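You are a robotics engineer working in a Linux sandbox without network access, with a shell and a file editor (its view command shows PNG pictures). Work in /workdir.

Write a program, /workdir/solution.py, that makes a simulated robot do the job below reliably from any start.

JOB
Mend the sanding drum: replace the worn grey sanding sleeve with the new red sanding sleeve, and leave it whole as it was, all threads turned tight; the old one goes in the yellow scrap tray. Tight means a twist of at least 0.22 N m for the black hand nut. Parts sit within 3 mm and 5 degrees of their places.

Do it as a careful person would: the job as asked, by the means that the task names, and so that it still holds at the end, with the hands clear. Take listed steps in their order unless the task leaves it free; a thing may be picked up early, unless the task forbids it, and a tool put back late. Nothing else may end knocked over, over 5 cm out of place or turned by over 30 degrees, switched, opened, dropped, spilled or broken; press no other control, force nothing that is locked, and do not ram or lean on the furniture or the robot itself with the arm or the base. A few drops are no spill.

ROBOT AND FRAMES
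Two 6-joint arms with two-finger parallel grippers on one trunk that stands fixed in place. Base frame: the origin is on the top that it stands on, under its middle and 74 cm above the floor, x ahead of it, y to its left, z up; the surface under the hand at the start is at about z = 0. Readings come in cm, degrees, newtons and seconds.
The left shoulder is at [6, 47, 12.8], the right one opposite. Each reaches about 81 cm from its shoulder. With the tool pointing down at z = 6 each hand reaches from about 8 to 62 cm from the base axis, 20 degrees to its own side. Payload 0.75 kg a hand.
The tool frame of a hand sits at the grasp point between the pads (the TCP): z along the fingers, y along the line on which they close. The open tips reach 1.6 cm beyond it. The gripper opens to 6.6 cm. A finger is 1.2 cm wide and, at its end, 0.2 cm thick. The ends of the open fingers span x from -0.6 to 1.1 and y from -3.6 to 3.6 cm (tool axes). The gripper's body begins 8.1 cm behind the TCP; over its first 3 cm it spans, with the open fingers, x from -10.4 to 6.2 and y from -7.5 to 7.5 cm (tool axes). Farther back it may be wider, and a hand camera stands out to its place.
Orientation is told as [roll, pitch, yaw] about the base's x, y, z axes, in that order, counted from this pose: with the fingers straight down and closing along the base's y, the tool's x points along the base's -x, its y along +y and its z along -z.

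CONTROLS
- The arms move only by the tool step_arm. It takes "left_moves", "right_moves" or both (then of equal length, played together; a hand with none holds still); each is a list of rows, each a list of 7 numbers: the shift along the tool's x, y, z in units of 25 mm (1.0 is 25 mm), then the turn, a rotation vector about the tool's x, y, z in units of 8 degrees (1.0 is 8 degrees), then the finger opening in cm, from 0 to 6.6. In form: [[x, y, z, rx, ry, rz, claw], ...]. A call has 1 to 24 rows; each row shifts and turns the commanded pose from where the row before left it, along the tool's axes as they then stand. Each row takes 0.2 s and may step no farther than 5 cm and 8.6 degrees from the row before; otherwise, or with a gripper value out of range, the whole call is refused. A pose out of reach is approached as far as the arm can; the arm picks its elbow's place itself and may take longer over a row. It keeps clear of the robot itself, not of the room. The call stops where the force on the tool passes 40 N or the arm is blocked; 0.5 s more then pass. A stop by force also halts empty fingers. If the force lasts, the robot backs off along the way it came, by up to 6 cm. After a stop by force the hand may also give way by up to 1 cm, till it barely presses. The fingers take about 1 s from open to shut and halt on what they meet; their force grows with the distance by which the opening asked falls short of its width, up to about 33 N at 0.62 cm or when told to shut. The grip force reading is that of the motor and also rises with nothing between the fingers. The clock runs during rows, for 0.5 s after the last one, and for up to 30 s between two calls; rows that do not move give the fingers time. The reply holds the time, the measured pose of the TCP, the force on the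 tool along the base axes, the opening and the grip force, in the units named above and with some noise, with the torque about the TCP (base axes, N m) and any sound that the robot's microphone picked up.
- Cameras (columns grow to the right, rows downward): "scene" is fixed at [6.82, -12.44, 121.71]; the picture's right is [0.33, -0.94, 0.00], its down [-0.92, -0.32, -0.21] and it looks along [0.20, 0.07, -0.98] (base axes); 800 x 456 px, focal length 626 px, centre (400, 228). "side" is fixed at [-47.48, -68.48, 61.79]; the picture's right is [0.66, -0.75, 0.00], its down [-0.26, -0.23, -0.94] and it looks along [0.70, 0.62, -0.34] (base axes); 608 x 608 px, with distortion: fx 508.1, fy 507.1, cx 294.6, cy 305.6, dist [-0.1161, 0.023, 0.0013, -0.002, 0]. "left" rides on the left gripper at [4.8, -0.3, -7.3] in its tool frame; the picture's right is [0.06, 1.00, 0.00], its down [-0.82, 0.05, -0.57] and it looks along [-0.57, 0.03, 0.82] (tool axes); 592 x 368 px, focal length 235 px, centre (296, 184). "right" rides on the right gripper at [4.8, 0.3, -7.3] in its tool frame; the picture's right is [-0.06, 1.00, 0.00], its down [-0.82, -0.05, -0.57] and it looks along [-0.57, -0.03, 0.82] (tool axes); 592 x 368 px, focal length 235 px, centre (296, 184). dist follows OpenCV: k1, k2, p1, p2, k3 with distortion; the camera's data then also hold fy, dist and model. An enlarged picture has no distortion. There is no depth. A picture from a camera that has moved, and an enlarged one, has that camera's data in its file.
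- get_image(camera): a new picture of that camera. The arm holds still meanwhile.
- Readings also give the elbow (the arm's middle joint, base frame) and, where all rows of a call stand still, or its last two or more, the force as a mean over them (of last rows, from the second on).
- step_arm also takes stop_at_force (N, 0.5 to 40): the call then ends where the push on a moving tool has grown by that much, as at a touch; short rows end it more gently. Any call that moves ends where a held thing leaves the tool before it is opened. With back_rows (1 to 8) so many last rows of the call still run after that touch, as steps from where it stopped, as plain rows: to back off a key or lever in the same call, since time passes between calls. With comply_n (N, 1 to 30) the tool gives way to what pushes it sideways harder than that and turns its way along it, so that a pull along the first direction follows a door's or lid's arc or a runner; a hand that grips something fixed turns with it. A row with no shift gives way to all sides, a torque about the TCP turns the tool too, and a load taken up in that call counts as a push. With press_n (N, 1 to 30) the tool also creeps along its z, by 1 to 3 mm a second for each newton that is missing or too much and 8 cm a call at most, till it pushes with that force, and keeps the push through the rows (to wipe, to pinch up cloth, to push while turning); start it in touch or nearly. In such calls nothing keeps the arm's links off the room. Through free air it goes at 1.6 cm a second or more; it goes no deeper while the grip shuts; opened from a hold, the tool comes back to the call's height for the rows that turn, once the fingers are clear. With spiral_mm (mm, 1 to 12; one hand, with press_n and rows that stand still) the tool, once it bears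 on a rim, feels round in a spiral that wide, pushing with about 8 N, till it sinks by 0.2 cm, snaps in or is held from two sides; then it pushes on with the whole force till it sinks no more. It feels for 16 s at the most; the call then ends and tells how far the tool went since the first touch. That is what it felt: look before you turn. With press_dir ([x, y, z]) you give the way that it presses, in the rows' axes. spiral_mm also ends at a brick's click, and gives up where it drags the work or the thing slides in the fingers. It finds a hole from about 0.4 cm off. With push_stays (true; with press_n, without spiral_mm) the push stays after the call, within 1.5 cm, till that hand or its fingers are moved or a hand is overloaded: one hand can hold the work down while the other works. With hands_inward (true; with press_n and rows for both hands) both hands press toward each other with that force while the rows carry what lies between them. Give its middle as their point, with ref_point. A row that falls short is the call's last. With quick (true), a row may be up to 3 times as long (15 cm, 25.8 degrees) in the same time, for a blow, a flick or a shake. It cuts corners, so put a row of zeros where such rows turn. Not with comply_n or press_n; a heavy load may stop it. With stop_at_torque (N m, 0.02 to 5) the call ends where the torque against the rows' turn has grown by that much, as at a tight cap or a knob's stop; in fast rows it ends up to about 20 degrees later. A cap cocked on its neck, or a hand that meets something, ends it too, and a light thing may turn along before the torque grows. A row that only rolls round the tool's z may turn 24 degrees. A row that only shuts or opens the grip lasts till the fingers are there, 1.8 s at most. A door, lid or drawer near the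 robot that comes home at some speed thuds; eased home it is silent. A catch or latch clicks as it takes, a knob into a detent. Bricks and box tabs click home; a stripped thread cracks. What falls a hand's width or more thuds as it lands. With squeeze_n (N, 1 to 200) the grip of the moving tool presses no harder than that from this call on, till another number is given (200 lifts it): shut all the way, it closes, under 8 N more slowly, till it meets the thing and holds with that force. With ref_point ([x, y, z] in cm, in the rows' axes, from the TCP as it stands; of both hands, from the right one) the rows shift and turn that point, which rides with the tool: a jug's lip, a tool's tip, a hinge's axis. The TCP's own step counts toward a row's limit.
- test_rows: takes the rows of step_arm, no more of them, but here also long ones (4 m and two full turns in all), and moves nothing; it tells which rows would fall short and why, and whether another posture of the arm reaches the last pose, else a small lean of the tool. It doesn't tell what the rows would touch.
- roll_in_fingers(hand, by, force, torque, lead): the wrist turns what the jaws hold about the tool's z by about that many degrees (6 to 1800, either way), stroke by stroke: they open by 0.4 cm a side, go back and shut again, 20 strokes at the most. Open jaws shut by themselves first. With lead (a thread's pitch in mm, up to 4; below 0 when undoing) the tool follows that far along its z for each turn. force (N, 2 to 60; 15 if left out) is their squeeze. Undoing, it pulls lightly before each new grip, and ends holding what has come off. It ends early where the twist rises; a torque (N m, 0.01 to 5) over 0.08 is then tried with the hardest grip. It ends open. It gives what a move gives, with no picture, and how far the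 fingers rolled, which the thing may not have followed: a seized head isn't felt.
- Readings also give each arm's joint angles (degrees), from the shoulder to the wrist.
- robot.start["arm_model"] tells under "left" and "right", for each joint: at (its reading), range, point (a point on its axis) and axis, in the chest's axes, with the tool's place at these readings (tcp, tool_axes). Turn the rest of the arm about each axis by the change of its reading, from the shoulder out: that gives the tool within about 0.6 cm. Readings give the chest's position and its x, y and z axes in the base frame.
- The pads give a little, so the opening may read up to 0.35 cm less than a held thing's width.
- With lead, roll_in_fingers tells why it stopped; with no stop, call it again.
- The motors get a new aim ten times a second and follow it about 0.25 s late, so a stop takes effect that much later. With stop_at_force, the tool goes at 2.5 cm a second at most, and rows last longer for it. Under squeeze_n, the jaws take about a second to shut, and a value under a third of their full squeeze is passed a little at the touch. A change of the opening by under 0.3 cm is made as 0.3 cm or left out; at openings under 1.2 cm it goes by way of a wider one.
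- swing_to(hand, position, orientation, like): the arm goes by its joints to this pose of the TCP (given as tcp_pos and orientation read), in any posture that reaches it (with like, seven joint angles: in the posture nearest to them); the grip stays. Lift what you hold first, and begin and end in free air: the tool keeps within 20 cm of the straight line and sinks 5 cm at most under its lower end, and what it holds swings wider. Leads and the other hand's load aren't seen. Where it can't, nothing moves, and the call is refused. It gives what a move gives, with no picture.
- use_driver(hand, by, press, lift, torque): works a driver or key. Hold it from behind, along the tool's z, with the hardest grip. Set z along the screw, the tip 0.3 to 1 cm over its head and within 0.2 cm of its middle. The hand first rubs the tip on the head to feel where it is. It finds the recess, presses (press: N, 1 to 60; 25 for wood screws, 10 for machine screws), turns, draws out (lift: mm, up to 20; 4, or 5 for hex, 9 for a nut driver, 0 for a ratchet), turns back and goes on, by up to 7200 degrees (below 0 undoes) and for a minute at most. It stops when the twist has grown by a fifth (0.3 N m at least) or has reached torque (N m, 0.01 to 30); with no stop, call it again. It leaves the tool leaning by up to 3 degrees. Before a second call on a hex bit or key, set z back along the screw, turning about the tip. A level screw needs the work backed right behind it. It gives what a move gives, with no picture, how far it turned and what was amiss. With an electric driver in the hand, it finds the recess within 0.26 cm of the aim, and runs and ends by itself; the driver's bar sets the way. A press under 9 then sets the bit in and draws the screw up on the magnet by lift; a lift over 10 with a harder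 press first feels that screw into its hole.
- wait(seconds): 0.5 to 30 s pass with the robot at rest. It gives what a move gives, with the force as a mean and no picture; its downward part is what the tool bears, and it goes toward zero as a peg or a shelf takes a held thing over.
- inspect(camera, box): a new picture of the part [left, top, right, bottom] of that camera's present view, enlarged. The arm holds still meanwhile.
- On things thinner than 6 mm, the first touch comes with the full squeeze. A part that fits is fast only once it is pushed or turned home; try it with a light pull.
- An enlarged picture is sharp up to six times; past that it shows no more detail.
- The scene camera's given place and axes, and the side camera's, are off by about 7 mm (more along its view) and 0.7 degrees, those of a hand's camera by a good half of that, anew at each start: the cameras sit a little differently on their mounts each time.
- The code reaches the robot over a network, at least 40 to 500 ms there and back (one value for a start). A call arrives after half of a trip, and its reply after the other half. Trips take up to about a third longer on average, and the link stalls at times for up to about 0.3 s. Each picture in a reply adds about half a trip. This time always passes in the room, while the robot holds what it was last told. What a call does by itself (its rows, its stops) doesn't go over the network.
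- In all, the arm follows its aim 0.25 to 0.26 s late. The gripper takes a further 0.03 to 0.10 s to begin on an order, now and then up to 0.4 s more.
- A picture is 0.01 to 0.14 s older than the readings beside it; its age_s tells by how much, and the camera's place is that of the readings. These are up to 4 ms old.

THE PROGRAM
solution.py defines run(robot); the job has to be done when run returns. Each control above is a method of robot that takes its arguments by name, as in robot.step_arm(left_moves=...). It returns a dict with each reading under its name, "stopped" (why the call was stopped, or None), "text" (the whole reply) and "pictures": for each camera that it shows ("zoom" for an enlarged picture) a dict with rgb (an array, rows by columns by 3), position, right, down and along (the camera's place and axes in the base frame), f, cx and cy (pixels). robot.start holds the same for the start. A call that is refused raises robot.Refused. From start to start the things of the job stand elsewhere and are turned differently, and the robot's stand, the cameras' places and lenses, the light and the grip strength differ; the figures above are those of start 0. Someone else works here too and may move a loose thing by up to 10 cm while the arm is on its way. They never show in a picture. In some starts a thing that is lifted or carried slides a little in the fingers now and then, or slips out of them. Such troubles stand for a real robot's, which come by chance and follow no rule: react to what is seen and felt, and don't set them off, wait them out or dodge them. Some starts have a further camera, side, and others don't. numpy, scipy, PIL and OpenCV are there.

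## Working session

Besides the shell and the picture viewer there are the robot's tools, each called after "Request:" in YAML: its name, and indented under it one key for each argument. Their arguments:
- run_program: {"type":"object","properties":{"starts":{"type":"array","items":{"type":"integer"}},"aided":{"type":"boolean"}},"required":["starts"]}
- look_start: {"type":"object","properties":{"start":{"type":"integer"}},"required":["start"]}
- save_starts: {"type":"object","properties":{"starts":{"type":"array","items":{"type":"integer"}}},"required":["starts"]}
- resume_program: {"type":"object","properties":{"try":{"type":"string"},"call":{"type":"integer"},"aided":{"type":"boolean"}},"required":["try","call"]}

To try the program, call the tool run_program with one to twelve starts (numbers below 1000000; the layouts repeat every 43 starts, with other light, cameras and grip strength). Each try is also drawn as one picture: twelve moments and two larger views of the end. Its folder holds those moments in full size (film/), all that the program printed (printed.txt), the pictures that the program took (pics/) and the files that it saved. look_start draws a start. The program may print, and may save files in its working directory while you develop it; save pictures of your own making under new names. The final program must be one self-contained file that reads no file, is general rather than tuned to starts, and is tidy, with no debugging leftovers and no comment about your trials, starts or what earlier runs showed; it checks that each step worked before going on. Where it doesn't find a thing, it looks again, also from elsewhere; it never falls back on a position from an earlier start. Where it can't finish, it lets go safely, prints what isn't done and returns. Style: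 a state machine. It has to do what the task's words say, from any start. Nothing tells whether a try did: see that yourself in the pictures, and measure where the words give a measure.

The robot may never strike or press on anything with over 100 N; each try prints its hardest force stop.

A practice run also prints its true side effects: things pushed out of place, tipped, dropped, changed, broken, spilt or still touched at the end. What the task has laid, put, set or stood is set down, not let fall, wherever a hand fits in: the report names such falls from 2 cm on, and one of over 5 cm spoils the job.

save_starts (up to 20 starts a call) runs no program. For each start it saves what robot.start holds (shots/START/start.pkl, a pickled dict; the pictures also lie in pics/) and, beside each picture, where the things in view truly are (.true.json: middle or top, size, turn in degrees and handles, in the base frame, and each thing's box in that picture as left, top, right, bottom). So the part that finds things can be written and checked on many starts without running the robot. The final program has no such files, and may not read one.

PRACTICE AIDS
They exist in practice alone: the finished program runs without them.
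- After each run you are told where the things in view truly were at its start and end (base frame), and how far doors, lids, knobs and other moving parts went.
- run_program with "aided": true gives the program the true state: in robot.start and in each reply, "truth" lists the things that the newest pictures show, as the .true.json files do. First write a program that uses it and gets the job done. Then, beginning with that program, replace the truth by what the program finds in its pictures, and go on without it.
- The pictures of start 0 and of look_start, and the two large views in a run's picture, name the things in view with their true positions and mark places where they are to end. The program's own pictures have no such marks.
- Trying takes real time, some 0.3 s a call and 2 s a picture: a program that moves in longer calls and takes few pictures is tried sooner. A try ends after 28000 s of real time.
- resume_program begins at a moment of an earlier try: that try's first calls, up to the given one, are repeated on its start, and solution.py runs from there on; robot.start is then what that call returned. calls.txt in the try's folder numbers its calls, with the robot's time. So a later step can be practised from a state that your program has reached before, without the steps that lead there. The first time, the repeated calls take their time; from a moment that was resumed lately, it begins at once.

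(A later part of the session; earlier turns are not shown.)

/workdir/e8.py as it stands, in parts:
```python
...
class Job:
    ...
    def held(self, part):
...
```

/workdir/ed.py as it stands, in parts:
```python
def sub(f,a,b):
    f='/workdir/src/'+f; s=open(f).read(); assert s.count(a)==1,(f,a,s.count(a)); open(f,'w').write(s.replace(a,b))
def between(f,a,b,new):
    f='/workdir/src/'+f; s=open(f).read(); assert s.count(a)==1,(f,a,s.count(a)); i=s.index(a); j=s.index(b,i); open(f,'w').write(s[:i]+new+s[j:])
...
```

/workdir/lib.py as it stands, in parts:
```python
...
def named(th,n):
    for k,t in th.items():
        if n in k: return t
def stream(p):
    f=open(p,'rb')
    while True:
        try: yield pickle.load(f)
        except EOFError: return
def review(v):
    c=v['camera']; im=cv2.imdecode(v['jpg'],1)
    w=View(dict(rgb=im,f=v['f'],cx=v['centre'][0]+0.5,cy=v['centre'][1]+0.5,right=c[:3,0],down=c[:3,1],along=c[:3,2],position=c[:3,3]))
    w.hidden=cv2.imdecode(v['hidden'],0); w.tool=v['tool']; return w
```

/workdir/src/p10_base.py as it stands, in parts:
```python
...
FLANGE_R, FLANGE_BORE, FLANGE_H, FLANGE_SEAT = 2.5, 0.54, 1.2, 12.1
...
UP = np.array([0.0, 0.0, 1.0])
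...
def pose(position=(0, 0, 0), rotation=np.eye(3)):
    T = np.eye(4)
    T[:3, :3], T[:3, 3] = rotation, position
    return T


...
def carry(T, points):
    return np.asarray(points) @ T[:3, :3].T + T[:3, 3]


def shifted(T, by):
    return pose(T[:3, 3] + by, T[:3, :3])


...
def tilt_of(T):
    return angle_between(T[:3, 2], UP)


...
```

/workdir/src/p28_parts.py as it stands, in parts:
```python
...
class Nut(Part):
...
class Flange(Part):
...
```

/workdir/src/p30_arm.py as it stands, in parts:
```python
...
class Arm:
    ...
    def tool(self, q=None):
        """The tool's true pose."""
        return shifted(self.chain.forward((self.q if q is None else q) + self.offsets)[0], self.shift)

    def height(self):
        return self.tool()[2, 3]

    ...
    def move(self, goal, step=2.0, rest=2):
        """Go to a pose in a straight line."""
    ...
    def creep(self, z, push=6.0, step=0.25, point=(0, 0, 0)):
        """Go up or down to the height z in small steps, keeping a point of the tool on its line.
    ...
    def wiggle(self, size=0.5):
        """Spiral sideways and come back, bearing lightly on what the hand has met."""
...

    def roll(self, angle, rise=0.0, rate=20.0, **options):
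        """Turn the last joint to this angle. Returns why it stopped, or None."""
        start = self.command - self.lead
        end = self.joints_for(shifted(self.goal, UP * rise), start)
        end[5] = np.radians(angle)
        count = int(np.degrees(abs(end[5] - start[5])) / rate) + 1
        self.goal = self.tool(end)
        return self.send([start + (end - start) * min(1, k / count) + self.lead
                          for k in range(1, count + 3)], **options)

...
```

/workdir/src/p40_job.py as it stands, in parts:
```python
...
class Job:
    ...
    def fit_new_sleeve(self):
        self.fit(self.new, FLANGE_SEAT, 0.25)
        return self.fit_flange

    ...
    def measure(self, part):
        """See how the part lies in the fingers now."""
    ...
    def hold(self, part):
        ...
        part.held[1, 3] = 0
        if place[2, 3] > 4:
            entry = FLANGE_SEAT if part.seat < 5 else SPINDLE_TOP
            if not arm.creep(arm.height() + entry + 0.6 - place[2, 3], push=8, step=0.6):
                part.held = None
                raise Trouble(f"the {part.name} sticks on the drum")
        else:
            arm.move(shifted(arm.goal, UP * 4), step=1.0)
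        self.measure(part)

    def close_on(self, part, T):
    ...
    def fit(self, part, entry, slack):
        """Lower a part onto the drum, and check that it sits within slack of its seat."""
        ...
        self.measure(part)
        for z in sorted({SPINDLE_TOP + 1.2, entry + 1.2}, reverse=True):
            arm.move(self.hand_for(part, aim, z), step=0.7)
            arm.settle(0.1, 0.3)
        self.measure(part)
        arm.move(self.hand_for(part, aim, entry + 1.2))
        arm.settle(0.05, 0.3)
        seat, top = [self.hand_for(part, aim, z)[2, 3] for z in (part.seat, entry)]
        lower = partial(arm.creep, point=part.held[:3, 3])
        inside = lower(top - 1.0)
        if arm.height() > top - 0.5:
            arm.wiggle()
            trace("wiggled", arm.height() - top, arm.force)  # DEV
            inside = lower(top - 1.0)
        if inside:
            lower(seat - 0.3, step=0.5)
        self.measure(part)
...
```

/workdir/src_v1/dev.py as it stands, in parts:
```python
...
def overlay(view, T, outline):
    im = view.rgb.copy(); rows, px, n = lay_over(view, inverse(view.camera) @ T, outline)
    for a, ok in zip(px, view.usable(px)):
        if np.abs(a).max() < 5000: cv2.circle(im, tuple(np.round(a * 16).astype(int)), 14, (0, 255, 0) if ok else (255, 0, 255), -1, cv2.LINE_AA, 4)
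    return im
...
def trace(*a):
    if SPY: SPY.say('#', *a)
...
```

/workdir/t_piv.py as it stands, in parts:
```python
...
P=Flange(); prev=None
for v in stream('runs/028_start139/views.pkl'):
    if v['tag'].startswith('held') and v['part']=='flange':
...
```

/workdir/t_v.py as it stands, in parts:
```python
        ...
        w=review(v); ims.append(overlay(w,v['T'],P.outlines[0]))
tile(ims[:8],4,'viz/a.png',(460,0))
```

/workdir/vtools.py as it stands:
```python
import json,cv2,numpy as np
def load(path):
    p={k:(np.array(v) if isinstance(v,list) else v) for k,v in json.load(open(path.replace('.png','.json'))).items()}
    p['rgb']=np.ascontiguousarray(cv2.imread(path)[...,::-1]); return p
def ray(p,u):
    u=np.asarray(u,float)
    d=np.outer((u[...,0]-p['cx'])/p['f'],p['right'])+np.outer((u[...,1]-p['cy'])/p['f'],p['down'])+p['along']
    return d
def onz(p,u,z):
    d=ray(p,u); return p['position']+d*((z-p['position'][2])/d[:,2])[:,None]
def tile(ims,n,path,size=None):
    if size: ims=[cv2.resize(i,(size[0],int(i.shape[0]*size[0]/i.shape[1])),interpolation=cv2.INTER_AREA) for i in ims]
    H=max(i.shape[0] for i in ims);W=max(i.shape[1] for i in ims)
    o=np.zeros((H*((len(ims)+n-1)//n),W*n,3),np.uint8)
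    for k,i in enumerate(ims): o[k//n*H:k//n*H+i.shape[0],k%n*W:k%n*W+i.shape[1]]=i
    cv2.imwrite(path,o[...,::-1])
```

```bash
cd /workdir && cat src/p28_parts.py src/dev.py && cat build.sh stats.py
```

```text
# ---------------------------------------------------------------- the loose parts

class Part:
    """A part of the drum: what it looks like, how it is gripped, and where it is known to be.

    pinches are heights on the part for the finger tips, best first; waist is the height of its
    thickest place; falls are the (spin, tilt, yaw) in which it may lie after a fall.
    """
    falls, reversible = [*product([0], [90], range(0, 180, 15))], True

    def __init__(self):
        self.near = None   # where to look for it first
        self.place = None  # its pose, while that is known and it isn't held
        self.held = None   # its pose in the tool's frame while it is
        self.misses = 0    # how often it wouldn't go on the drum

    def middle(self, T):
        return carry(T, UP * self.height / 2)

    def resting(self, place, rotation):
        """The pose with this rotation that rests on the bench with its middle over a place."""
        T = pose(place - rotation @ UP * self.height / 2, rotation)
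        return shifted(T, -UP * carry(T, self.points)[:, 2].min())

    def colour_share(self, view, T):
        """How much of what should show of the part has its colour."""
        pixels = view.project(carry(T, self.spots(carry(inverse(T), view.camera[:3, 3]))))
        colours = view.sample(pixels[None], 1.5)[0][view.usable(pixels)]
        if not len(colours):
            return 0.0
        return np.mean(np.max([likeness(colours, name) for name in self.colours], 0))

    def spots(self, eye):
        return np.concatenate([rim(k * self.radius, self.height, ANY, 12)[:, 0] for k in (0.4, 0.6)])

    def fit(self, view, guesses, slack, outlines=None):
        """The best fit from these first guesses, as (quality, pose)."""
        fits = [fit_outline(view, T, outline, slack, REACHES[2:])
                for T in guesses for outline in outlines or self.outlines]
        T, share = max(fits, key=lambda fit: fit[1])
        return share * min(1.0, 2 * self.colour_share(view, T)), T

    def slide(self, view, T, outline):
        """The pose moved along the bench, by up to about 1.5 cm, to where the outline fits best."""
        middle = self.middle(T)
        reach = min(150, 1.5 * view.f / np.linalg.norm(middle - view.camera[:3, 3]))
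        seen = view.project(self.middle(slide_to_match(view, T, outline, reach)))
        return shifted(T, view.on_level(seen, middle[2])[0] - middle)

    def standing(self, view, T):
        """Fit the part where it stands upright near the pose T."""
        guesses = [T] + [self.slide(view, T, outline) for outline in self.outlines[::3]]
        return self.fit(view, guesses, [0.5, 0.5, 0.2, 0.7, 0.7, 10])

    def starts(self, view, T):
        """From where to begin a fit of the part, fallen to about the pose T."""
        return [self.slide(view, T, self.fallen_outline)]

    def fallen(self, view, place):
        """Fit the part where it has fallen over near a place."""
        poses = [self.resting(place, Rotation.from_euler("zyz", fall, degrees=True).as_matrix())
                 for fall in self.falls]
        guesses = [guess for T in poses for guess in self.starts(view, T)]
        return self.fit(view, guesses, [0.3, 0.3, 0.3, 5, 5, 12], [self.fallen_outline])


class Nut(Part):
    name, colours = "nut", ["black"]
    radius, height, seat, waist = 2.0, NUT_H, NUT_SEAT, 2.4
    pinches, squeeze = (1.4,), 25
    points = np.r_[can(HUB_R, 0.0, HUB_H), can(2.0, HUB_H, NUT_H)]
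    outlines = [partial(nut_outline, phase=phase) for phase in NUT_PHASES]
    fallen_outline = staticmethod(fallen_nut_outline)
    falls = [*product((0, 24, 48), (65, 90), range(0, 360, 20)), *product(range(0, 72, 12), [180], [0])]
    reversible = False

    def score(self, view):
        return blob_score(view, 2.2, self.colours, 1.6, 3)


class Flange(Part):
    name, colours = "flange", ["metal"]
    radius, height, seat, waist = FLANGE_R, FLANGE_H, FLANGE_SEAT, FLANGE_H / 2
    pinches, squeeze = (0.2,), 200
    points = can(FLANGE_R, 0.0, FLANGE_H)
    outlines = [flange_outline]
    fallen_outline = staticmethod(fallen_flange_outline)

    def score(self, view):
        return flange_score(view)

    def starts(self, view, T):
        """On its rim it shows less clearly than its shadow, so it is sought all round."""
        return [shifted(T, [x, y, 0]) for x, y in product(np.linspace(-1, 1, 5), repeat=2)]


class Sleeve(Part):
    radius, height, seat, waist = SLEEVE_R, SLEEVE_H, SLEEVE_SEAT, SLEEVE_H / 2
    pinches, squeeze = (4.0, 5.0, 5.8), 16
    points = can(SLEEVE_R, 0.0, SLEEVE_H)
    outlines = [sleeve_outline]
    fallen_outline = staticmethod(sleeve_outline)

    def spots(self, eye):
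        angles = np.arctan2(eye[1], eye[0]) + np.linspace(-0.6, 0.6, 7)
        return [[self.radius * np.cos(t), self.radius * np.sin(t), z]
                for z in np.linspace(0.2, 0.8, 5) * self.height for t in angles]


class WornSleeve(Sleeve):
    name, colours = "worn sleeve", ["grey", "card"]

    def score(self, view):
        return blob_score(view, 3.0, ["grey", "black"], 2.3, 5)


class NewSleeve(Sleeve):
    name, colours = "new sleeve", ["red"]

    def score(self, view):
        return blob_score(view, 3.5, ["red", "card"], 2.3, 5) / 2 + blob_score(view, 3, ["red"], 2.8, 5)



# ---- dev only
import pickle, sys, traceback, os, time
NAMES = {'nut': 'nut', 'flange': 'flange', 'worn sleeve': 'grey', 'new sleeve': 'red'}
class Spy:
    def __init__(s, robot):
        s.r = robot; s.start = robot.start; s.Refused = robot.Refused; s.n = 0; s.f = open('trace.txt', 'w'); s.truth = {}; s.k = 0
        s.note_truth(robot.start)
    def note_truth(s, r):
        for t in r.get('truth') or []:
            if 'centre' in t: s.truth[t['name']] = dict(t, n=s.n)
    def __getattr__(s, name):
        def call(**k):
            r = getattr(s.r, name)(**k); s.n += 1; s.note_truth(r)
            o = {a: b for a, b in k.items() if not a.endswith('moves')}
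            if 'left_tcp_pos' in r:
                extra = [l for l in r['text'].split('\n') if not l.startswith(('left_', 'right_', 'chest', 't:', 'left joints allow'))]
                s.say(f"{s.n} {name} n{len(k.get('left_moves', []))} {o or ''} t{r['t']} {r['left_tcp_pos']} {r['left_orientation']} F{r['left_ft_force']} Mz{r['left_moment'][2]} w{r['left_grip_width']} g{r['left_gripper_force']} {extra or ''}")
            else: s.say(f"{s.n} {name} {o}")
            return r
        return call
    def say(s, *a): print(*a, file=s.f, flush=True)
    def where(s, name):
        for k, t in s.truth.items():
            if name in k: return t
        return {'centre': None, 'tilt': None, 'n': -1}
np.set_printoptions(precision=2, suppress=True, linewidth=200)
def overlay(view, T, outline):
    im = view.rgb.copy(); rows, px, n = lay_over(view, inverse(view.camera) @ T, outline)
    for a, ok in zip(px, view.usable(px)):
        if np.abs(a).max() < 5000: cv2.circle(im, tuple(np.round(a * 16).astype(int)), 14, (0, 255, 0) if ok else (255, 0, 255), -1, cv2.LINE_AA, 4)
    return im
SPY = None
def spy_on(robot):
    global SPY
    SPY = Spy(robot); return SPY
def trace(*a):
    if SPY: SPY.say('#', *a)
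def keep(tag, view, **more):
    if SPY: pickle.dump(dict(tag=tag, n=SPY.n, jpg=cv2.imencode('.png', view.rgb)[1], f=view.f, centre=view.centre, camera=view.camera, tool=getattr(view, 'tool', None), hidden=cv2.imencode('.png', view.hidden)[1], truth=SPY.truth, **more), open('views.pkl', 'ab'))
def compare(tag, part, T, view):
    if not SPY: return
    t = SPY.where(NAMES[part.name]); keep(tag, view, part=part.name, T=T)
    trace(tag, part.name, part.middle(T), angle_between(T[:3, 2], UP).round(0), '| true', t['centre'], t['tilt'], '' if t['n'] == SPY.n else 'old')
_look = Arm.look
def look(self, at=None, *a, **k):
    v = _look(self, at, *a, **k)
    if at is None: keep('wide', v)
    return v
Arm.look = look
#!/bin/sh
# build.sh dev | final
cd /workdir
if [ "$1" = final ]; then cat src/p[0-9]*.py | grep -v '# DEV$' > solution.py; else cat src/p[0-9]*.py src/dev.py $2 > solution.py; fi
python3 -m py_compile solution.py && wc -l solution.py
import sys,re,glob,collections,numpy as np
Q=collections.defaultdict(list)
for d in sorted(glob.glob(f'runs/{sys.argv[1]}_start*'),key=lambda d:int(d.split('start')[1])):
    ev=[]; errs=[]
    for l in open(d+'/trace.txt'):
        m=re.match(r'# (held|sight|on drum) (\S+) (.*?)(nut|flange|worn sleeve|new sleeve) \[(.*?)\] (\S+) \| true (\[.*?\]|None) (\S+)( old)?',l)
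        if m:
            k,q,ex,part,est,tilt,true,tt,old=m.groups(); k=k.split()[0]; q=float(q)
            e=np.array(est.split(),float)-np.array(eval(true)) if true!='None' and not old else np.zeros(3)
            Q[k,part].append((q,d.split('start')[1],e,float(tilt)-float(tt) if tt!='None' and not old else 0))
            if k=='held':
                v=np.array(re.findall(r'-?\d+\.\d*',ex),float)
                if abs(v[2])>.25 or abs(v[4])>4: ev.append(f'slide {part} {v[2]} {v[4]:.0f}deg')
        elif re.match('# (TROUBLE|LOST)',l): ev.append(l[2:].strip()[:110])
        elif re.match(r'\d+ step_arm.*["\']\]$',l.strip()) and 'torque grew' not in l: ev.append('!'+l.split(' ')[0]+' '+l[l.rindex(' [')+2:][:150].strip())
    print(d.split('start')[1],'; '.join(ev))
for k,v in sorted(Q.items()):
    q=np.array([a[0] for a in v]); g=[a for a in v if a[0]>.42]; e=np.abs([a[2] for a in g]); i=int(np.argmax(e.max(1)))
    print(k,len(v),'q low',[(a[0],a[1]) for a in sorted(v,key=lambda a:a[0])[:5]],'med',np.median(q).round(2),'maxerr',e.max(0).round(2),g[i][1],'tilt',max(abs(a[3]) for a in g))
```

```bash
cd /workdir && grep -v "^# creep" runs/029_start150/trace.txt | sed -n '394,480p' | cut -c1-170
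```

```text
321 get_image {'camera': 'left'}
322 inspect {'camera': 'left', 'box': [144, 4, 263, 78]}
# sight 0.20 flange [16.66 19.45  2.49] 87.0 | true [30.9, 19.8, 14.7] 24 
323 inspect {'camera': 'left', 'box': [230, 130, 349, 204]}
# sight 0.25 flange [37.37 13.87  2.71] 86.0 | true [30.9, 19.8, 14.7] 24 
324 inspect {'camera': 'left', 'box': [201, 5, 325, 82]}
# sight 0.13 flange [20.94 24.01  2.52] 90.0 | true [30.9, 19.8, 14.7] 24 
325 inspect {'camera': 'left', 'box': [269, 105, 388, 179]}
# sight 0.29 flange [38.59 20.41  2.47] 94.0 | true [30.9, 19.8, 14.7] 24 
326 step_arm n7  t562.2 [24.3, 30.56, 29.23] [-2.3, 3.6, -39.5] F[5.3, -5.7, 3.7] Mz0.0 w6.59 g0.0 
327 get_image {'camera': 'left'}
328 inspect {'camera': 'left', 'box': [194, 167, 312, 241]}
# sight 0.30 flange [37.74 11.14  2.48] 90.0 | true [30.9, 19.8, 14.7] 24 
329 inspect {'camera': 'left', 'box': [135, 44, 253, 117]}
# sight 0.28 flange [16.72 19.53  2.43] 91.0 | true [30.9, 19.8, 14.7] 24 
330 inspect {'camera': 'left', 'box': [208, 157, 326, 230]}
# sight 0.28 flange [37.93 14.48  2.35] 89.0 | true [30.9, 19.8, 14.7] 24 
331 inspect {'camera': 'left', 'box': [233, 145, 352, 219]}
# sight 0.34 flange [39.62 20.21  2.4 ] 89.0 | true [30.9, 19.8, 14.7] 24 
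332 step_arm n7  t581.5 [17.45, 25.64, 29.31] [-1.9, 3.6, -59.3] F[3.3, -1.9, 3.4] Mz-0.03 w6.59 g0.0 
333 get_image {'camera': 'left'}
334 inspect {'camera': 'left', 'box': [303, 170, 422, 243]}
# sight 0.24 flange [42.61 12.6   0.59] 0.0 | true [30.9, 19.8, 14.7] 24 
335 inspect {'camera': 'left', 'box': [215, 73, 334, 146]}
# sight 0.26 flange [18.16 19.3   0.59] 0.0 | true [30.9, 19.8, 14.7] 24 
336 inspect {'camera': 'left', 'box': [323, 77, 442, 150]}
# sight 0.27 flange [31.77 27.14  2.45] 92.0 | true [30.9, 19.8, 14.7] 24 
337 inspect {'camera': 'left', 'box': [247, 68, 367, 142]}
# sight 0.11 flange [21.39 22.6   2.45] 91.0 | true [30.9, 19.8, 14.7] 24 
338 step_arm n19  t602.0 [36.17, 20.65, 29.97] [-2.2, -0.8, -39.8] F[-8.9, 7.5, -8.3] Mz0.02 w6.59 g0.1 
339 get_image {'camera': 'left'}
340 inspect {'camera': 'left', 'box': [188, 4, 308, 79]}
# sight 0.26 flange [30.43 16.75  2.48] 90.0 | true [30.9, 19.8, 14.7] 24 
341 inspect {'camera': 'left', 'box': [234, 46, 354, 120]}
# sight 0.24 flange [39.94 17.44  2.47] 91.0 | true [30.9, 19.8, 14.7] 24 
342 inspect {'camera': 'left', 'box': [280, 143, 399, 216]}
# sight 0.45 flange [58.46 13.83  2.47] 94.0 | true [30.9, 19.8, 14.7] 24 
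343 inspect {'camera': 'left', 'box': [336, 7, 454, 80]}
# sight 0.40 flange [44.34 32.67  2.5 ] 87.0 | true [30.9, 19.8, 14.7] 24 
344 step_arm n7  t618.8 [25.37, 11.8, 30.06] [-1.8, -0.7, -59.4] F[-5.2, 9.7, -7.4] Mz0.05 w6.59 g0.1 
345 get_image {'camera': 'left'}
346 inspect {'camera': 'left', 'box': [349, 3, 467, 76]}
# sight 0.31 flange [38.34 20.74  2.58] 89.0 | true [30.9, 19.8, 14.7] 24 
347 inspect {'camera': 'left', 'box': [350, 66, 468, 139]}
# sight 0.53 flange [44.08 15.82  2.52] 90.0 | true [30.9, 19.8, 14.7] 24 
348 step_arm n12  t629.9 [42.66, 25.27, 30.02] [-2.7, -0.7, -29.5] F[-11.4, 6.3, -9.2] Mz0.04 w6.59 g0.0 
349 inspect {'camera': 'left', 'box': [180, 60, 301, 135]}
# sight 0.44 flange [44.58 16.92  2.41] 97.0 | true [30.9, 19.8, 14.7] 24 
350 inspect {'camera': 'left', 'box': [278, 108, 396, 182]}
# sight 0.44 flange [59.03 25.49  2.46] 92.0 | true [30.9, 19.8, 14.7] 24 
351 inspect {'camera': 'left', 'box': [244, 124, 363, 198]}
# sight 0.44 flange [58.52 19.03  2.57] 88.0 | true [30.9, 19.8, 14.7] 24 
352 step_arm n24  t646.7 [13.16, 21.36, 29.52] [-1.2, 3.8, -71.8] F[2.9, -8.7, 4.7] Mz0.01 w6.59 g0.1 
353 step_arm n5  t648.4 [10.16, 22.8, 28.92] [-1.1, 4.3, -77.1] F[1.4, -7.4, 5.8] Mz0.01 w6.59 g0.1 
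354 get_image {'camera': 'left'}
355 inspect {'camera': 'left', 'box': [273, 69, 393, 143]}
# sight 0.23 flange [17.96 19.88  2.66] 86.0 | true [30.9, 19.8, 14.7] 24 
356 inspect {'camera': 'left', 'box': [378, 42, 496, 116]}
# sight 0.22 flange [31.21 26.69  2.48] 90.0 | true [30.9, 19.8, 14.7] 24 
357 inspect {'camera': 'left', 'box': [473, 22, 592, 96]}
# sight 0.23 flange [42.92 33.91  2.62] 88.0 | true [30.9, 19.8, 14.7] 24 
358 inspect {'camera': 'left', 'box': [408, 88, 527, 162]}
# sight 0.32 flange [38.69 22.09  2.4 ] 91.0 | true [30.9, 19.8, 14.7] 24 
359 step_arm n16  t667.3 [29.44, 40.17, 29.03] [-3.3, 3.8, -14.8] F[2.7, -1.5, -1.2] Mz0.07 w6.59 g0.2 
360 get_image {'camera': 'left'}
361 inspect {'camera': 'left', 'box': [129, 13, 248, 86]}
# sight 0.16 flange [23.36 26.76  2.45] 90.0 | true [30.9, 19.8, 14.7] 24 
362 inspect {'camera': 'left', 'box': [50, 68, 169, 142]}
# sight 0.16 flange [28.21 12.    2.42] 91.0 | true [30.9, 19.8, 14.7] 24 
363 inspect {'camera': 'left', 'box': [182, 79, 301, 152]}
# sight 0.19 flange [33.29 29.89  2.45] 92.0 | true [30.9, 19.8, 14.7] 24 
364 inspect {'camera': 'left', 'box': [54, 6, 172, 80]}
# sight 0.10 flange [20.65 17.26  2.5 ] 90.0 | true [30.9, 19.8, 14.7] 24 
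365 step_arm n24  t687.0 [17.52, 10.46, 30.07] [-1.3, -0.3, -70.6] F[-2.2, 9.7, -7.3] Mz-0.02 w6.59 g0.0 
366 step_arm n5  t688.9 [13.24, 7.6, 29.66] [-1.2, -0.5, -77.5] F[-1.4, 10.9, -8.0] Mz-0.06 w6.59 g0.1 
367 get_image {'camera': 'left'}
368 inspect {'camera': 'left', 'box': [440, 0, 558, 73]}
# sight 0.27 flange [38.43 16.98  2.32] 90.0 | true [30.9, 19.8, 14.7] 24 
369 inspect {'camera': 'left', 'box': [333, 40, 451, 114]}
# sight 0.05 flange [28.15  9.52  2.52] 90.0 | true [30.9, 19.8, 14.7] 24 
370 inspect {'camera': 'left', 'box': [473, 56, 592, 130]}
# sight 0.18 flange [52.12 12.98  2.55] 89.0 | true [30.9, 19.8, 14.7] 24 
371 inspect {'camera': 'left', 'box': [455, 48, 573, 121]}
# sight 0.14 flange [48.11 12.88  2.61] 91.0 | true [30.9, 19.8, 14.7] 24 
372 step_arm n16  t708.9 [44.95, 35.73, 29.14] [-3.1, 0.2, -14.8] F[6.0, -0.8, 3.7] Mz-0.03 w6.59 g0.0 
373 get_image {'camera': 'left'}
374 inspect {'camera': 'left', 'box': [108, 7, 226, 80]}
```

```bash
cd /workdir && grep -v "^# creep" runs/029_start150/trace.txt | awk '/state fit_flange/{f=1} f{print; n++} n>78{exit}' | sed -n '8,80p' | cut -c1-150; grep -n "plan" runs/029_start150/trace.txt | head -12
```

```text
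254 step_arm n2  t438.6 [14.26, 7.32, 4.04] [-1.9, 1.0, -74.8] F[0.4, 0.5, -4.6] Mz0.01 w6.59 g0.2 
255 inspect {'camera': 'left', 'box': [112, 18, 488, 252]}
# sight 0.16 flange [14.93  7.35  2.5 ] 88.0 | true [10.0, -0.8, 0.6] 0 
# TROUBLE fit_flange the flange isn't as it was
256 step_arm n5  t444.6 [14.24, 7.2, 4.23] [-1.9, 0.8, -74.9] F[0.8, -3.5, -3.7] Mz0.01 w6.59 g0.1 
257 step_arm n3 {'squeeze_n': 200} t445.8 [14.23, 7.18, 4.26] [-1.9, 0.7, -74.9] F[-0.1, -3.1, -3.0] Mz0.01 w6.59 g0.1 
258 step_arm n19  t450.4 [14.15, 7.32, 20.24] [-2.1, 0.5, -75.9] F[0.6, -1.1, -5.8] Mz0.01 w6.59 g0.1 
# state fit_flange
259 step_arm n3  t451.6 [14.17, 7.29, 21.23] [-2.1, 0.5, -76.0] F[1.6, 0.1, -5.4] Mz0.02 w6.59 g0.1 
260 step_arm n7  t453.7 [12.64, 14.33, 29.14] [-2.3, -0.3, -76.4] F[2.9, -9.2, 5.0] Mz-0.01 w6.59 g0.0 
261 get_image {'camera': 'left'}
262 inspect {'camera': 'left', 'box': [199, 111, 317, 185]}
# sight 0.93 flange [11.   -0.99  0.68] 0.0 | true [10.0, -0.8, 0.6] 0 
263 step_arm n12  t457.5 [12.5, 6.42, 30.15] [-2.1, -1.6, -79.2] F[-1.5, 10.1, -6.9] Mz-0.01 w6.59 g0.1 
264 inspect {'camera': 'left', 'box': [212, 62, 331, 136]}
# sight 0.92 flange [10.96 -0.89  0.67] 0.0 | true [10.0, -0.8, 0.6] 0 
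# plan flange 2.2 2.3 [  70.   28.  100.   48.   52. -102.]
265 step_arm n15  t461.6 [10.76, 0.25, 23.01] [-0.4, -2.1, -143.0] F[-0.7, 12.3, -5.2] Mz0.06 w6.59 g0.1 
266 step_arm n2  t462.7 [10.75, -0.21, 22.1] [-0.7, -2.1, -143.2] F[-0.4, 2.0, 1.5] Mz0.01 w6.59 g0.1 
267 step_arm n11  t465.6 [11.0, -0.96, 5.44] [-1.0, -38.2, -141.3] F[0.7, -2.7, 3.8] Mz-0.21 w6.59 g0.0 
268 step_arm n2  t466.7 [11.16, -0.74, 5.1] [-1.2, -38.1, -141.2] F[0.4, -1.3, 3.2] Mz0.06 w6.59 g0.0 
269 inspect {'camera': 'left', 'box': [106, 0, 493, 240]}
# sight 0.82 flange [10.63 -0.96  0.79] 0.0 | true [10.0, -0.8, 0.6] 0 
270 step_arm n3  t468.3 [11.04, -0.67, 5.01] [-1.6, -38.0, -141.0] F[2.0, -2.8, 2.2] Mz-0.05 w6.59 g0.1 
271 step_arm n4  t469.8 [11.01, -0.65, 3.88] [-1.4, -37.9, -141.1] F[0.8, -0.7, 3.3] Mz-0.2 w6.59 g0.1 
272 step_arm n2  t470.9 [10.8, -0.75, 3.73] [-1.8, -37.9, -140.7] F[1.5, 0.7, 3.3] Mz-0.08 w6.59 g0.1 
273 step_arm n3  t472.2 [10.74, -0.71, 3.48] [-1.9, -38.0, -140.8] F[1.4, -1.0, 3.8] Mz-0.26 w6.59 g0.2 
274 step_arm n3  t473.5 [10.74, -0.65, 3.16] [-2.3, -37.8, -140.3] F[0.9, 1.3, 3.5] Mz-0.13 w6.59 g0.0 
275 step_arm n3  t474.8 [10.79, -0.69, 2.97] [-1.8, -37.7, -140.8] F[0.0, -1.7, 3.7] Mz-0.19 w6.59 g0.0 
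276 step_arm n3  t476.1 [10.79, -0.67, 2.79] [-1.8, -37.7, -140.9] F[1.2, -1.1, 3.7] Mz-0.21 w6.59 g0.1 
277 step_arm n3 {'squeeze_n': 200} t477.8 [10.72, -0.71, 2.77] [-1.8, -38.1, -140.8] F[1.8, 0.1, 6.7] Mz-0.22 w4.78 g32.9 
278 step_arm n6  t479.6 [10.65, -0.1, 4.59] [-4.9, -36.8, -138.7] F[-0.1, -0.2, -5.2] Mz0.21 w4.78 g33.0 
279 inspect {'camera': 'left', 'box': [136, 46, 468, 252]}
# held 0.92 [ 0.02 -0.05  0.03] [ 0.27 -0.67] flange [10.59 -0.38  2.63] 2.0 | true [10.0, -0.3, 2.4] 3 
# offset [0.02 0.2  0.  ]
280 step_arm n10  t482.7 [10.44, -0.18, 20.38] [-1.6, -1.4, -142.6] F[-0.7, 12.4, -6.0] Mz-0.05 w4.72 g30.7 
281 step_arm n24  t488.2 [28.75, 16.05, 19.69] [-3.5, 1.8, -61.9] F[6.1, -9.4, 3.3] Mz-0.05 w4.72 g29.7 
282 step_arm n7  t490.3 [30.64, 20.44, 19.37] [-3.3, 2.7, -45.1] F[7.5, -7.6, 2.8] Mz-0.05 w4.72 g30.7 
283 step_arm n2  t491.4 [30.46, 20.66, 20.53] [-2.5, 0.5, -44.3] F[5.7, -5.5, 0.4] Mz-0.01 w4.72 g30.8 
284 step_arm n8  t493.6 [30.46, 20.68, 20.01] [-4.9, -35.5, -42.1] F[6.5, -6.0, 3.2] Mz-0.01 w4.72 g30.8 
285 inspect {'camera': 'left', 'box': [135, 47, 466, 253]}
# held 0.97 [ 0.05 -0.02 -0.  ] [-0.14  0.4 ] flange [31.45 20.19 18.72] 1.0 | true [30.8, 19.9, 18.6] 1 
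286 step_arm n5  t495.7 [30.38, 20.77, 18.61] [-4.6, -36.6, -42.1] F[4.0, -1.7, 2.9] Mz0.0 w4.72 g31.0 
287 step_arm n2  t496.9 [30.54, 20.83, 18.42] [-4.2, -36.5, -41.9] F[-0.2, 2.4, 1.8] Mz-0.03 w4.72 g30.6 
288 step_arm n2  t498.0 [30.61, 20.79, 17.92] [-3.6, -35.8, -42.7] F[-2.1, 3.0, -0.1] Mz0.05 w4.72 g30.6 
289 inspect {'camera': 'left', 'box': [135, 48, 465, 253]}
# held 0.94 [-0. -0. -0.] [-0.07  0.06] flange [31.57 20.26 16.62] 0.0 | true [30.9, 20.0, 16.6] 0 
290 step_arm n3  t499.7 [30.6, 20.78, 17.9] [-3.5, -35.8, -42.7] F[-2.1, 3.6, 0.5] Mz-0.02 w4.72 g30.5 
291 step_arm n3  t501.1 [30.56, 20.71, 17.88] [-3.5, -35.9, -42.7] F[0.2, 1.2, 4.5] Mz0.0 w4.72 g30.6 
292 step_arm n3  t502.3 [30.6, 20.66, 17.58] [-3.5, -35.9, -42.7] F[0.4, 1.0, 3.9] Mz-0.02 w4.72 g30.3 
293 step_arm n3  t503.6 [30.58, 20.7, 17.39] [-3.5, -35.9, -42.7] F[-0.1, 0.4, 5.2] Mz0.0 w4.7 g30.2 
294 step_arm n3  t504.9 [30.62, 20.72, 17.02] [-3.5, -35.4, -42.1] F[0.0, -0.1, 4.1] Mz-0.02 w4.7 g30.6 
295 step_arm n3  t506.2 [30.51, 20.63, 16.85] [-3.8, -35.7, -42.6] F[-0.8, -0.1, 3.8] Mz-0.03 w4.7 g30.2 
296 step_arm n3  t507.5 [30.69, 20.72, 16.65] [-3.6, -35.8, -42.2] F[0.3, 1.1, 5.0] Mz0.0 w4.7 g30.2 
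297 step_arm n3  t508.8 [30.77, 20.67, 16.63] [-3.6, -36.2, -42.1] F[1.6, 0.9, 10.0] Mz-0.02 w4.7 g30.7 
298 step_arm n3  t510.1 [30.78, 20.66, 16.63] [-3.4, -36.3, -42.3] F[1.8, -1.5, 10.7] Mz-0.04 w4.7 g30.0 
299 step_arm n3  t511.4 [30.79, 20.65, 16.62] [-3.4, -36.6, -42.4] F[1.1, -0.1, 14.8] Mz0.01 w4.7 g30.6 
300 step_arm n24  t516.9 [30.5, 20.52, 15.74] [-3.3, -35.1, -42.9] F[4.6, -6.5, -1.6] Mz-0.03 w4.7 g29.9 
# wiggled -1.0636293713089895 [ 2.3  -5.59 -1.37]
301 step_arm n3  t518.2 [30.5, 20.52, 15.75] [-3.5, -35.1, -42.9] F[3.9, -10.5, -3.8] Mz0.02 w4.7 g30.5 
302 step_arm n3  t519.5 [30.5, 20.55, 15.44] [-4.0, -35.6, -42.5] F[5.7, -11.9, 2.0] Mz-0.01 w4.7 g30.5 
303 step_arm n3  t520.8 [30.54, 20.56, 15.26] [-4.0, -36.0, -42.3] F[3.3, -11.1, 4.8] Mz-0.04 w4.7 g30.0 
304 step_arm n3  t522.1 [30.54, 20.57, 15.06] [-3.7, -36.4, -42.4] F[2.5, -11.4, 3.2] Mz-0.03 w4.7 g30.5 
305 step_arm n3  t523.4 [30.53, 20.58, 14.93] [-3.6, -36.7, -42.6] F[0.9, -10.7, 7.0] Mz-0.07 w4.7 g31.2 
306 step_arm n3  t524.7 [30.54, 20.57, 14.5] [-3.5, -36.3, -42.5] F[0.6, -12.3, 6.3] Mz-0.06 w4.7 g30.5 
307 step_arm n3  t526.0 [30.53, 20.59, 14.09] [-3.7, -36.3, -42.5] F[0.2, -13.2, 7.2] Mz-0.13 w4.7 g30.3 
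308 step_arm n3  t527.2 [30.55, 20.59, 14.03] [-3.5, -36.4, -42.7] F[-5.2, -10.7, 13.0] Mz-0.12 w4.7 g30.7 
309 inspect {'camera': 'left', 'box': [135, 47, 465, 253]}
# held 0.84 [-0.02 -0.    0.02] [0.1  0.78] flange [31.44 19.97 12.74] 0.0 | true [30.8, 19.8, 12.7] 0 
# fit flange 0.038896991611776954
310 step_arm n3 {'squeeze_n': 200} t529.1 [30.89, 21.48, 13.05] [-2.8, -34.7, -42.2] F[-1.3, -1.2, 2.7] Mz0.02 w6.59 g0.0 
311 step_arm n7  t531.2 [30.66, 21.63, 15.55] [-2.6, -31.6, -42.4] F[-1.0, -3.4, -9.8] Mz-0.03 w6.59 g0.0 
107:# plan nut 0.0 3.7 [ 68.   2. 129.   3.  50.   1.]
136:# plan flange 0.0 8.9 [ 46.   5. 101.   2.  75.   1.]
174:# plan flange 0.0 2.2 [ 77.  20. 105.   2.  55.   1.]
206:# plan worn sleeve 0.0 7.6 [ 46.   7. 106.   2.  68.   1.]
256:# plan worn sleeve 0.0 5.3 [ 31. -15. 140.   2.  53.   1.]
299:# plan new sleeve 0.0 4.9 [63. 25. 87.  2. 68.  1.]
395:# plan flange 0.0 2.1 [ 77.  20. 104.   2.  56.   1.]
417:# plan flange 2.2 2.3 [  70.   28.  100.   48.   52. -102.]
```

```bash
cd /workdir && cat ed.py && cat lib.py | head -60 && cat src/dev_aim.py src/dev_flange.py && sed -n 1,140p src/p20_vision.py
```

```text
def sub(f,a,b):
    f='/workdir/src/'+f; s=open(f).read(); assert s.count(a)==1,(f,a,s.count(a)); open(f,'w').write(s.replace(a,b))
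def between(f,a,b,new):
    f='/workdir/src/'+f; s=open(f).read(); assert s.count(a)==1,(f,a,s.count(a)); i=s.index(a); j=s.index(b,i); open(f,'w').write(s[:i]+new+s[j:])
B,V,S,P,A,J='p10_base.py p20_vision.py p25_search.py p28_parts.py p30_arm.py p40_job.py'.split()
import glob,json,pickle
src=''.join(open(f).read() for f in sorted(glob.glob('/workdir/src/p[0-9]*.py'))+['/workdir/src/dev.py'])
exec(compile(src,'all','exec'))
from vtools import load,tile
def shot(s):
    d=pickle.load(open(f'/workdir/shots/{s}/start.pkl','rb')); th={}
    for f in glob.glob(f'/workdir/shots/{s}/pics/*.true.json'):
        for t in json.load(open(f))['things']:
            if 'centre' in t: th[t['name']]=t
    return d,th
def named(th,n):
    for k,t in th.items():
        if n in k: return t
def stream(p):
    f=open(p,'rb')
    while True:
        try: yield pickle.load(f)
        except EOFError: return
def review(v):
    c=v['camera']; im=cv2.imdecode(v['jpg'],1)
    w=View(dict(rgb=im,f=v['f'],cx=v['centre'][0]+0.5,cy=v['centre'][1]+0.5,right=c[:3,0],down=c[:3,1],along=c[:3,2],position=c[:3,3]))
    w.hidden=cv2.imdecode(v['hidden'],0); w.tool=v['tool']; return w

_fit = Job.fit
_rng = np.random.default_rng(int(time.time() * 1000) % 100000)
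def fit(self, part, entry, slack):
    if part is self.new or part.misses: return _fit(self, part, entry, slack)
    self.hold(part)
    true = self.drum; off = 0.2 * turn(UP * _rng.uniform(0, 6.28))[0]
    hand_for = self.hand_for
    self.hand_for = lambda part, place, z: hand_for(part, place + off, z)
    trace("offset", off)
    try: return _fit(self, part, entry, slack)
    finally: del self.hand_for
Job.fit = fit

# deliberate flange drops on its real path, to practise the recovery
import zlib
JOB = []
_init = Job.__init__
def init(self, robot):
    _init(self, robot); JOB.append(self)
    self.rng = np.random.default_rng(zlib.crc32(self.arm.first['scene'].rgb.tobytes()[:30000]))
    self.budget = 0; self.rows_left = None
Job.__init__ = init
_send = Arm.send
def send(self, commands, **options):
    job = JOB[0]
    if job.flange.held is not None and job.budget > 0 and len(commands) > 4 and self.height() > 15 and self.width > 4:
        if job.rows_left is None: job.rows_left = int(job.rng.integers(1, 26))
        if job.rows_left < len(commands) - 1:
            k = job.rows_left; job.rows_left = None; job.budget -= 1
            if k: _send(self, commands[:k], **options)
            at = self.tool()[:3, 3]
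            self.claw = 5.8; _send(self, commands[k:k + 2]); self.claw = 0; _send(self, [self.command] * 8); self.anchor()
            self.look(camera='scene'); t = SPY.where('flange')
            trace('DROP', at, '->', t['centre'], t['tilt'], '' if t['n'] == SPY.n else 'old', 'drum', job.drum[:2])
            return 'dropped on purpose'
        job.rows_left -= len(commands) - 1
    return _send(self, commands, **options)
Arm.send = send
def park_flange(self):
    if not self.failures: self.budget = 1; self.rows_left = None; self.round = getattr(self, 'round', 0) + 1
    self.park(self.flange); return self.fit_flange
def fit_flange(self):
    if not self.failures: self.budget = 1; self.rows_left = None
    self.fit(self.flange, SPINDLE_TOP, 0.4); return self.park_flange if self.round < 3 else None
Job.park_flange, Job.fit_flange = park_flange, fit_flange
# ---------------------------------------------------------------- pictures

class View:
    """A picture, with its colours scaled so that the bench top is (1, 1, 1)."""

    def __init__(self, picture):
        self.rgb = np.ascontiguousarray(picture["rgb"])
        self.f = picture["f"]
        self.centre = np.array([picture["cx"], picture["cy"]]) - 0.5
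        axes = np.c_[picture["right"], picture["down"], picture["along"]]
        self.camera = pose(picture["position"], Rotation.from_matrix(axes).as_matrix())
        image = self.rgb.astype(np.float32)
        some = cv2.blur(image, (5, 5))[::4, ::4].reshape(-1, 3) + 1
        light = some.mean(1)
        spread = some.max(1) / some.min(1)
        plain = (spread < max(1.4, np.percentile(spread, 20))) & (light >= np.percentile(light, 40))
        self.image = image / np.median(some[plain] if plain.any() else some, 0).astype(np.float32)
        self.hidden = np.zeros(image.shape[:2], np.uint8)

    def pixels(self, points):
        """Where points given in the camera's frame show."""
        return points[..., :2] / np.maximum(points[..., 2:], 0.5) * self.f + self.centre

    def project(self, points):
        return self.pixels(carry(inverse(self.camera), points))

    def on_level(self, pixels, z):
        """Where the rays through these pixels meet the height z."""
        flat = (np.atleast_2d(pixels) - self.centre) / self.f
        rays = np.c_[flat, np.ones(len(flat))] @ self.camera[:3, :3].T
        eye = self.camera[:3, 3]
        return eye + rays * ((z - eye[2]) / np.minimum(rays[:, 2:], -0.05))

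    def hide(self, points, margin=0.0):
        """Mark what lies behind a convex thing as not to be used."""
        hull = cv2.convexHull(np.round(self.project(points)).astype(np.int32))
        cv2.fillConvexPoly(self.hidden, hull, 1)
        if margin:
            cv2.polylines(self.hidden, [hull], True, 1, max(1, int(2 * margin * self.f)))

    def usable(self, pixels):
        height, width = self.hidden.shape
        x, y = np.round(pixels[..., 0]).astype(int), np.round(pixels[..., 1]).astype(int)
        inside = (x > 2) & (y > 2) & (x < width - 3) & (y < height - 3)
        return inside & (self.hidden[np.clip(y, 0, height - 1), np.clip(x, 0, width - 1)] == 0)

    def sample(self, pixels, blur=0.0):
        p = np.asarray(pixels, np.float32)
        image = cv2.GaussianBlur(self.image, (0, 0), blur) if blur else self.image
        return cv2.remap(image, p[..., 0], p[..., 1], cv2.INTER_LINEAR, borderMode=cv2.BORDER_REPLICATE)


# An outline is an array of rows [point, next point, contrast]. Its edges run anticlockwise round
# what they enclose, and the contrast is the colour inside less that outside (zero: any).
ANY, DARK, WARM, COOL = (0, 0, 0), (-0.5, -0.5, -0.5), (1, 0, -1), (-1, 0, 1)
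REACHES = (24, 20, 16, 12, 9, 6, 4, 3, 3)  # how far edges are sought in each round of a fit, in pixels


def edge_rows(points, following, contrast):
    return np.stack([points, following, np.broadcast_to(contrast, points.shape)], 1).astype(float)


def rim(radius, z, contrast, count=48, middle=(0, 0), lobe=0.0, phase=0.0):
    def at(t):
        r = radius * (1 + lobe * np.cos(5 * (t - phase)))
        return np.c_[middle[0] + r * np.cos(t), middle[1] + r * np.sin(t), np.full(count, z)]
    angles = np.arange(count) * 2 * np.pi / count
    return edge_rows(at(angles), at(angles + 0.01), contrast)


def segment(a, b, contrast, count=10):
    a, b = np.array(a, float), np.array(b, float)
    points = a + (b - a) * np.linspace(0.1, 0.9, count)[:, None]
    return edge_rows(points, points + (b - a) * 0.01, contrast)


def flanks(eye, radius, low, high, contrast, count=12):
    """The two straight sides of an upright cylinder as seen from eye."""
    bearing = np.arctan2(eye[1], eye[0])
    half = np.arccos(min(1.0, radius / max(np.hypot(eye[0], eye[1]), 1e-6)))
    if half < 0.4:
        return np.zeros((0, 3, 3))
    a, b = [radius * np.array([np.cos(t), np.sin(t)]) for t in (bearing + half, bearing - half)]
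    return np.r_[segment([*a, low], [*a, high], contrast, count),
                 segment([*b, high], [*b, low], contrast, count)]


def discs(radius, low, high, lobe=0.0, phase=0.0):
    """A solid on the z axis as rows of [z, radius, lobe, phase]."""
    levels = np.linspace(low, high, int((high - low) / 0.3) + 2)
    return np.array([[z, radius, lobe, phase] for z in levels])


def in_sight(eye, rows, solid, grow=0.1, skyline=False):
    """The rows that the solid does not hide; with skyline, nor stands behind."""
    z, radius, lobe, phase = solid.T
    points = rows[:, 0]
    drop = points[:, 2:] - eye[2]
    along = (z - eye[2]) / np.where(np.abs(drop) < 1e-6, 1e-6, drop)
    x, y = [eye[i] + along * (points[:, i:i + 1] - eye[i]) for i in (0, 1)]
    hit = np.hypot(x, y) < (radius + grow) * (1 + lobe * np.cos(5 * (np.arctan2(y, x) - phase)))
    hit &= (along > 0) & ((along < 0.9999) | (skyline & (along > 1.0001)))
    return rows[~hit.any(1)]


def can(radius, low, high):
    """Points on the two rims of a cylinder."""
    return np.r_[rim(radius, low, ANY), rim(radius, high, ANY)][:, 0]


def nut_head(z=0.0, phase=0.0):
    return np.concatenate([rim(k * NUT_R, z + h, DARK, 60, lobe=NUT_LOBE, phase=phase)
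                           for h, k in ((HUB_H, 1), (HUB_H + 1, 1), (NUT_H, NUT_CROWN))])


def nut_solid(z=0.0, phase=0.0):
    head = discs(NUT_R, z + HUB_H, z + HUB_H + 1, NUT_LOBE, phase)
    return np.r_[discs(HUB_R, z, z + HUB_H - 0.2), head, [[z + NUT_H, NUT_CROWN * NUT_R, NUT_LOBE, phase]]]


def nut_outline(eye, z=0.0, phase=0.0):
    return in_sight(eye, nut_head(z, phase), nut_solid(z, phase), -0.005, True)


def fallen_nut_outline(eye):
    """The nut's skyline from any side: that of its hub and that of its head, less their overlap."""
    ahead = unit(UP * NUT_H / 2 - eye)
    across = unit(np.cross(ahead, [0.1, 0.2, 1.0]))

    def flat(points):
        rays = (points - eye) @ np.c_[across, np.cross(ahead, across), ahead]
        return (1000 * rays[:, :2] / rays[:, 2:]).astype(np.float32)
    head = np.r_[nut_head(), rim(NUT_CROWN * NUT_R, HUB_H - 0.2, DARK, 60, lobe=NUT_LOBE)][:, 0]
    hulls = [piece[cv2.convexHull(flat(piece), clockwise=True, returnPoints=False)[:, 0]]
             for piece in (can(HUB_R, 0.0, HUB_H), head)]
    rows = []
    for hull, other in zip(hulls, hulls[::-1]):
        steps = np.roll(hull, -1, 0) - hull
        along = np.r_[0, np.cumsum(np.linalg.norm(steps, axis=1))]
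        at = np.arange(0, along[-1], 0.2)
```

```bash
cd /workdir && python3 - <<'E'
from ed import *
sub(A,'''    def roll(self, angle''','''    def relax(self, point, lead):
        """Accept where a point of the tool has been guided to, and stop bearing on its guide:
        go back to the lead that the joints needed in free air."""
        self.goal = shifted(self.goal, carry(self.tool(), point) - carry(self.goal, point))
        self.lead = lead
        self.move(self.goal, rest=1)

    def roll(self, angle''')
between(J,'''        lower = partial(arm.creep, point=part.held[:3, 3])''','''        self.measure(part)
        rest =''','''        foot, free = part.held[:3, 3], arm.lead
        inside = arm.creep(top - 1.0, point=foot)
        if arm.height() > top - 0.5:
            arm.wiggle()
            trace("wiggled", arm.height() - top, arm.force)  # DEV
            inside = arm.creep(top - 1.0, point=foot)
        if inside:
            arm.relax(foot, free)
            arm.creep(seat - 0.3, step=0.5, point=foot)
        arm.relax(foot, free)
''')
sub(J,'self.fit(self.new, FLANGE_SEAT, 0.25)','self.fit(self.new, FLANGE_SEAT, 0.4)')
E
cat > t_tilt.py <<'E'
from lib import *
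import sys
parts={'nut':Nut(),'flange':Flange()}
def drum_of(d):
    for l in open(d+'/trace.txt'):
        if l.startswith('# cal'): last=l
    return np.array(last[last.rindex('[')+1:last.rindex(']')].split(),float)
ims=[]
for d in sys.argv[1:]:
    drum=drum_of(d)
    for v in stream(d+'/views.pkl'):
        if v['tag'].startswith('on drum') and v['part']=='flange':
            view=review(v); part=parts['flange']; t0=time.time()
            guesses=[pose(drum+UP*z,Rotation.from_euler('yz',[20,h],degrees=True).as_matrix()) for z in (12.8,13.5,14.2) for h in range(0,360,45)]
            q,T=part.fit(view,guesses,[0.2,0.2,0.4,6,6,10])
            print(d,v['tag'],round(q,2),T[:3,3]-drum,round(tilt_of(T)),round(time.time()-t0,1))
            if len(ims)<6: ims.append(overlay(view,T,flange_outline))
tile(ims,'viz/a.png',3) if ims else None
E
grep -n "def tile" -A12 vtools.py; python3 t_tilt.py runs/029_start150 runs/029_start149
```

```text
11:def tile(ims,n,path,size=None):
12-    if size: ims=[cv2.resize(i,(size[0],int(i.shape[0]*size[0]/i.shape[1])),interpolation=cv2.INTER_AREA) for i in ims]
13-    H=max(i.shape[0] for i in ims);W=max(i.shape[1] for i in ims)
14-    o=np.zeros((H*((len(ims)+n-1)//n),W*n,3),np.uint8)
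15-    for k,i in enumerate(ims): o[k//n*H:k//n*H+i.shape[0],k%n*W:k%n*W+i.shape[1]]=i
16-    cv2.imwrite(path,o[...,::-1])
runs/029_start150 on drum 0.81 0.53 [-0.02 -0.01 12.49] 21 0.2
runs/029_start150 on drum 0.23 0.84 [-0.09  0.01 14.26] 25 0.2
runs/029_start150 on drum 0.24 0.66 [-0.05  0.   14.16] 24 0.2
runs/029_start150 on drum 0.27 0.79 [-0.07  0.03 14.27] 24 0.2
runs/029_start150 on drum 0.25 0.65 [-0.06  0.05 14.27] 22 0.2
runs/029_start150 on drum 0.26 0.79 [-0.07 -0.01 14.25] 25 0.2
runs/029_start150 on drum 0.31 0.6 [-0.06  0.05 14.25] 21 0.2
runs/029_start150 on drum 0.25 0.65 [-0.06 -0.01 14.23] 25 0.2
runs/029_start149 on drum 0.82 0.55 [-0.02  0.05 12.55] 22 0.2
runs/029_start149 on drum 0.77 0.53 [ 0.09  0.03 12.53] 21 0.2Traceback (most recent call last):
  File "/workdir/t_tilt.py", line 18, in <module>
    tile(ims,'viz/a.png',3) if ims else None
    ~~~~^^^^^^^^^^^^^^^^^^^
  File "/workdir/vtools.py", line 14, in tile
    o=np.zeros((H*((len(ims)+n-1)//n),W*n,3),np.uint8)
                    ~~~~~~~~^~
TypeError: unsupported operand type(s) for +: 'int' and 'str'
```

```bash
cd /workdir && cat > t_tilt.py <<'E'
from lib import *
import sys
def drum_of(d):
    for l in open(d+'/trace.txt'):
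        if l.startswith('# cal'): last=l
    return np.array(last[last.rindex('[')+1:last.rindex(']')].split(),float)
res=[]
for d in sys.argv[1:]:
    drum=drum_of(d)
    for v in stream(d+'/views.pkl'):
        if v['tag'].startswith('on drum'):
          for part in (Flange(),Nut()):
            t=named(v['truth'],part.name)
            if t is None or t['centre'][2]>8: continue
            view=review(v)
            guesses=[pose(drum+UP*z,Rotation.from_euler('yz',[20,h],degrees=True).as_matrix()) for z in (13.5,14.2) for h in range(0,360,45)]
            q,T=part.fit(view,guesses,[0.2,0.2,0.4,6,6,10])
            res.append((round(q,2),part.name,d[5:],v['part']))
for n in ('flange','nut'):
    r=sorted([a for a in res if a[1]==n])[::-1]; print(len(r),r[:5])
E
python3 t_tilt.py runs/029_start* runs/028_start*
```

```text
49 [(np.float64(0.38), 'flange', '028_start137', 'new sleeve'), (np.float64(0.37), 'flange', '028_start130', 'worn sleeve'), (np.float64(0.36), 'flange', '028_start136', 'new sleeve'), (np.float64(0.35), 'flange', '029_start145', 'worn sleeve'), (np.float64(0.35), 'flange', '029_start143', 'worn sleeve')]
103 [(np.float64(0.37), 'nut', '028_start139', 'worn sleeve'), (np.float64(0.35), 'nut', '029_start143', 'worn sleeve'), (np.float64(0.35), 'nut', '029_start139', 'worn sleeve'), (np.float64(0.35), 'nut', '028_start138', 'new sleeve'), (np.float64(0.34), 'nut', '028_start138', 'worn sleeve')]
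```

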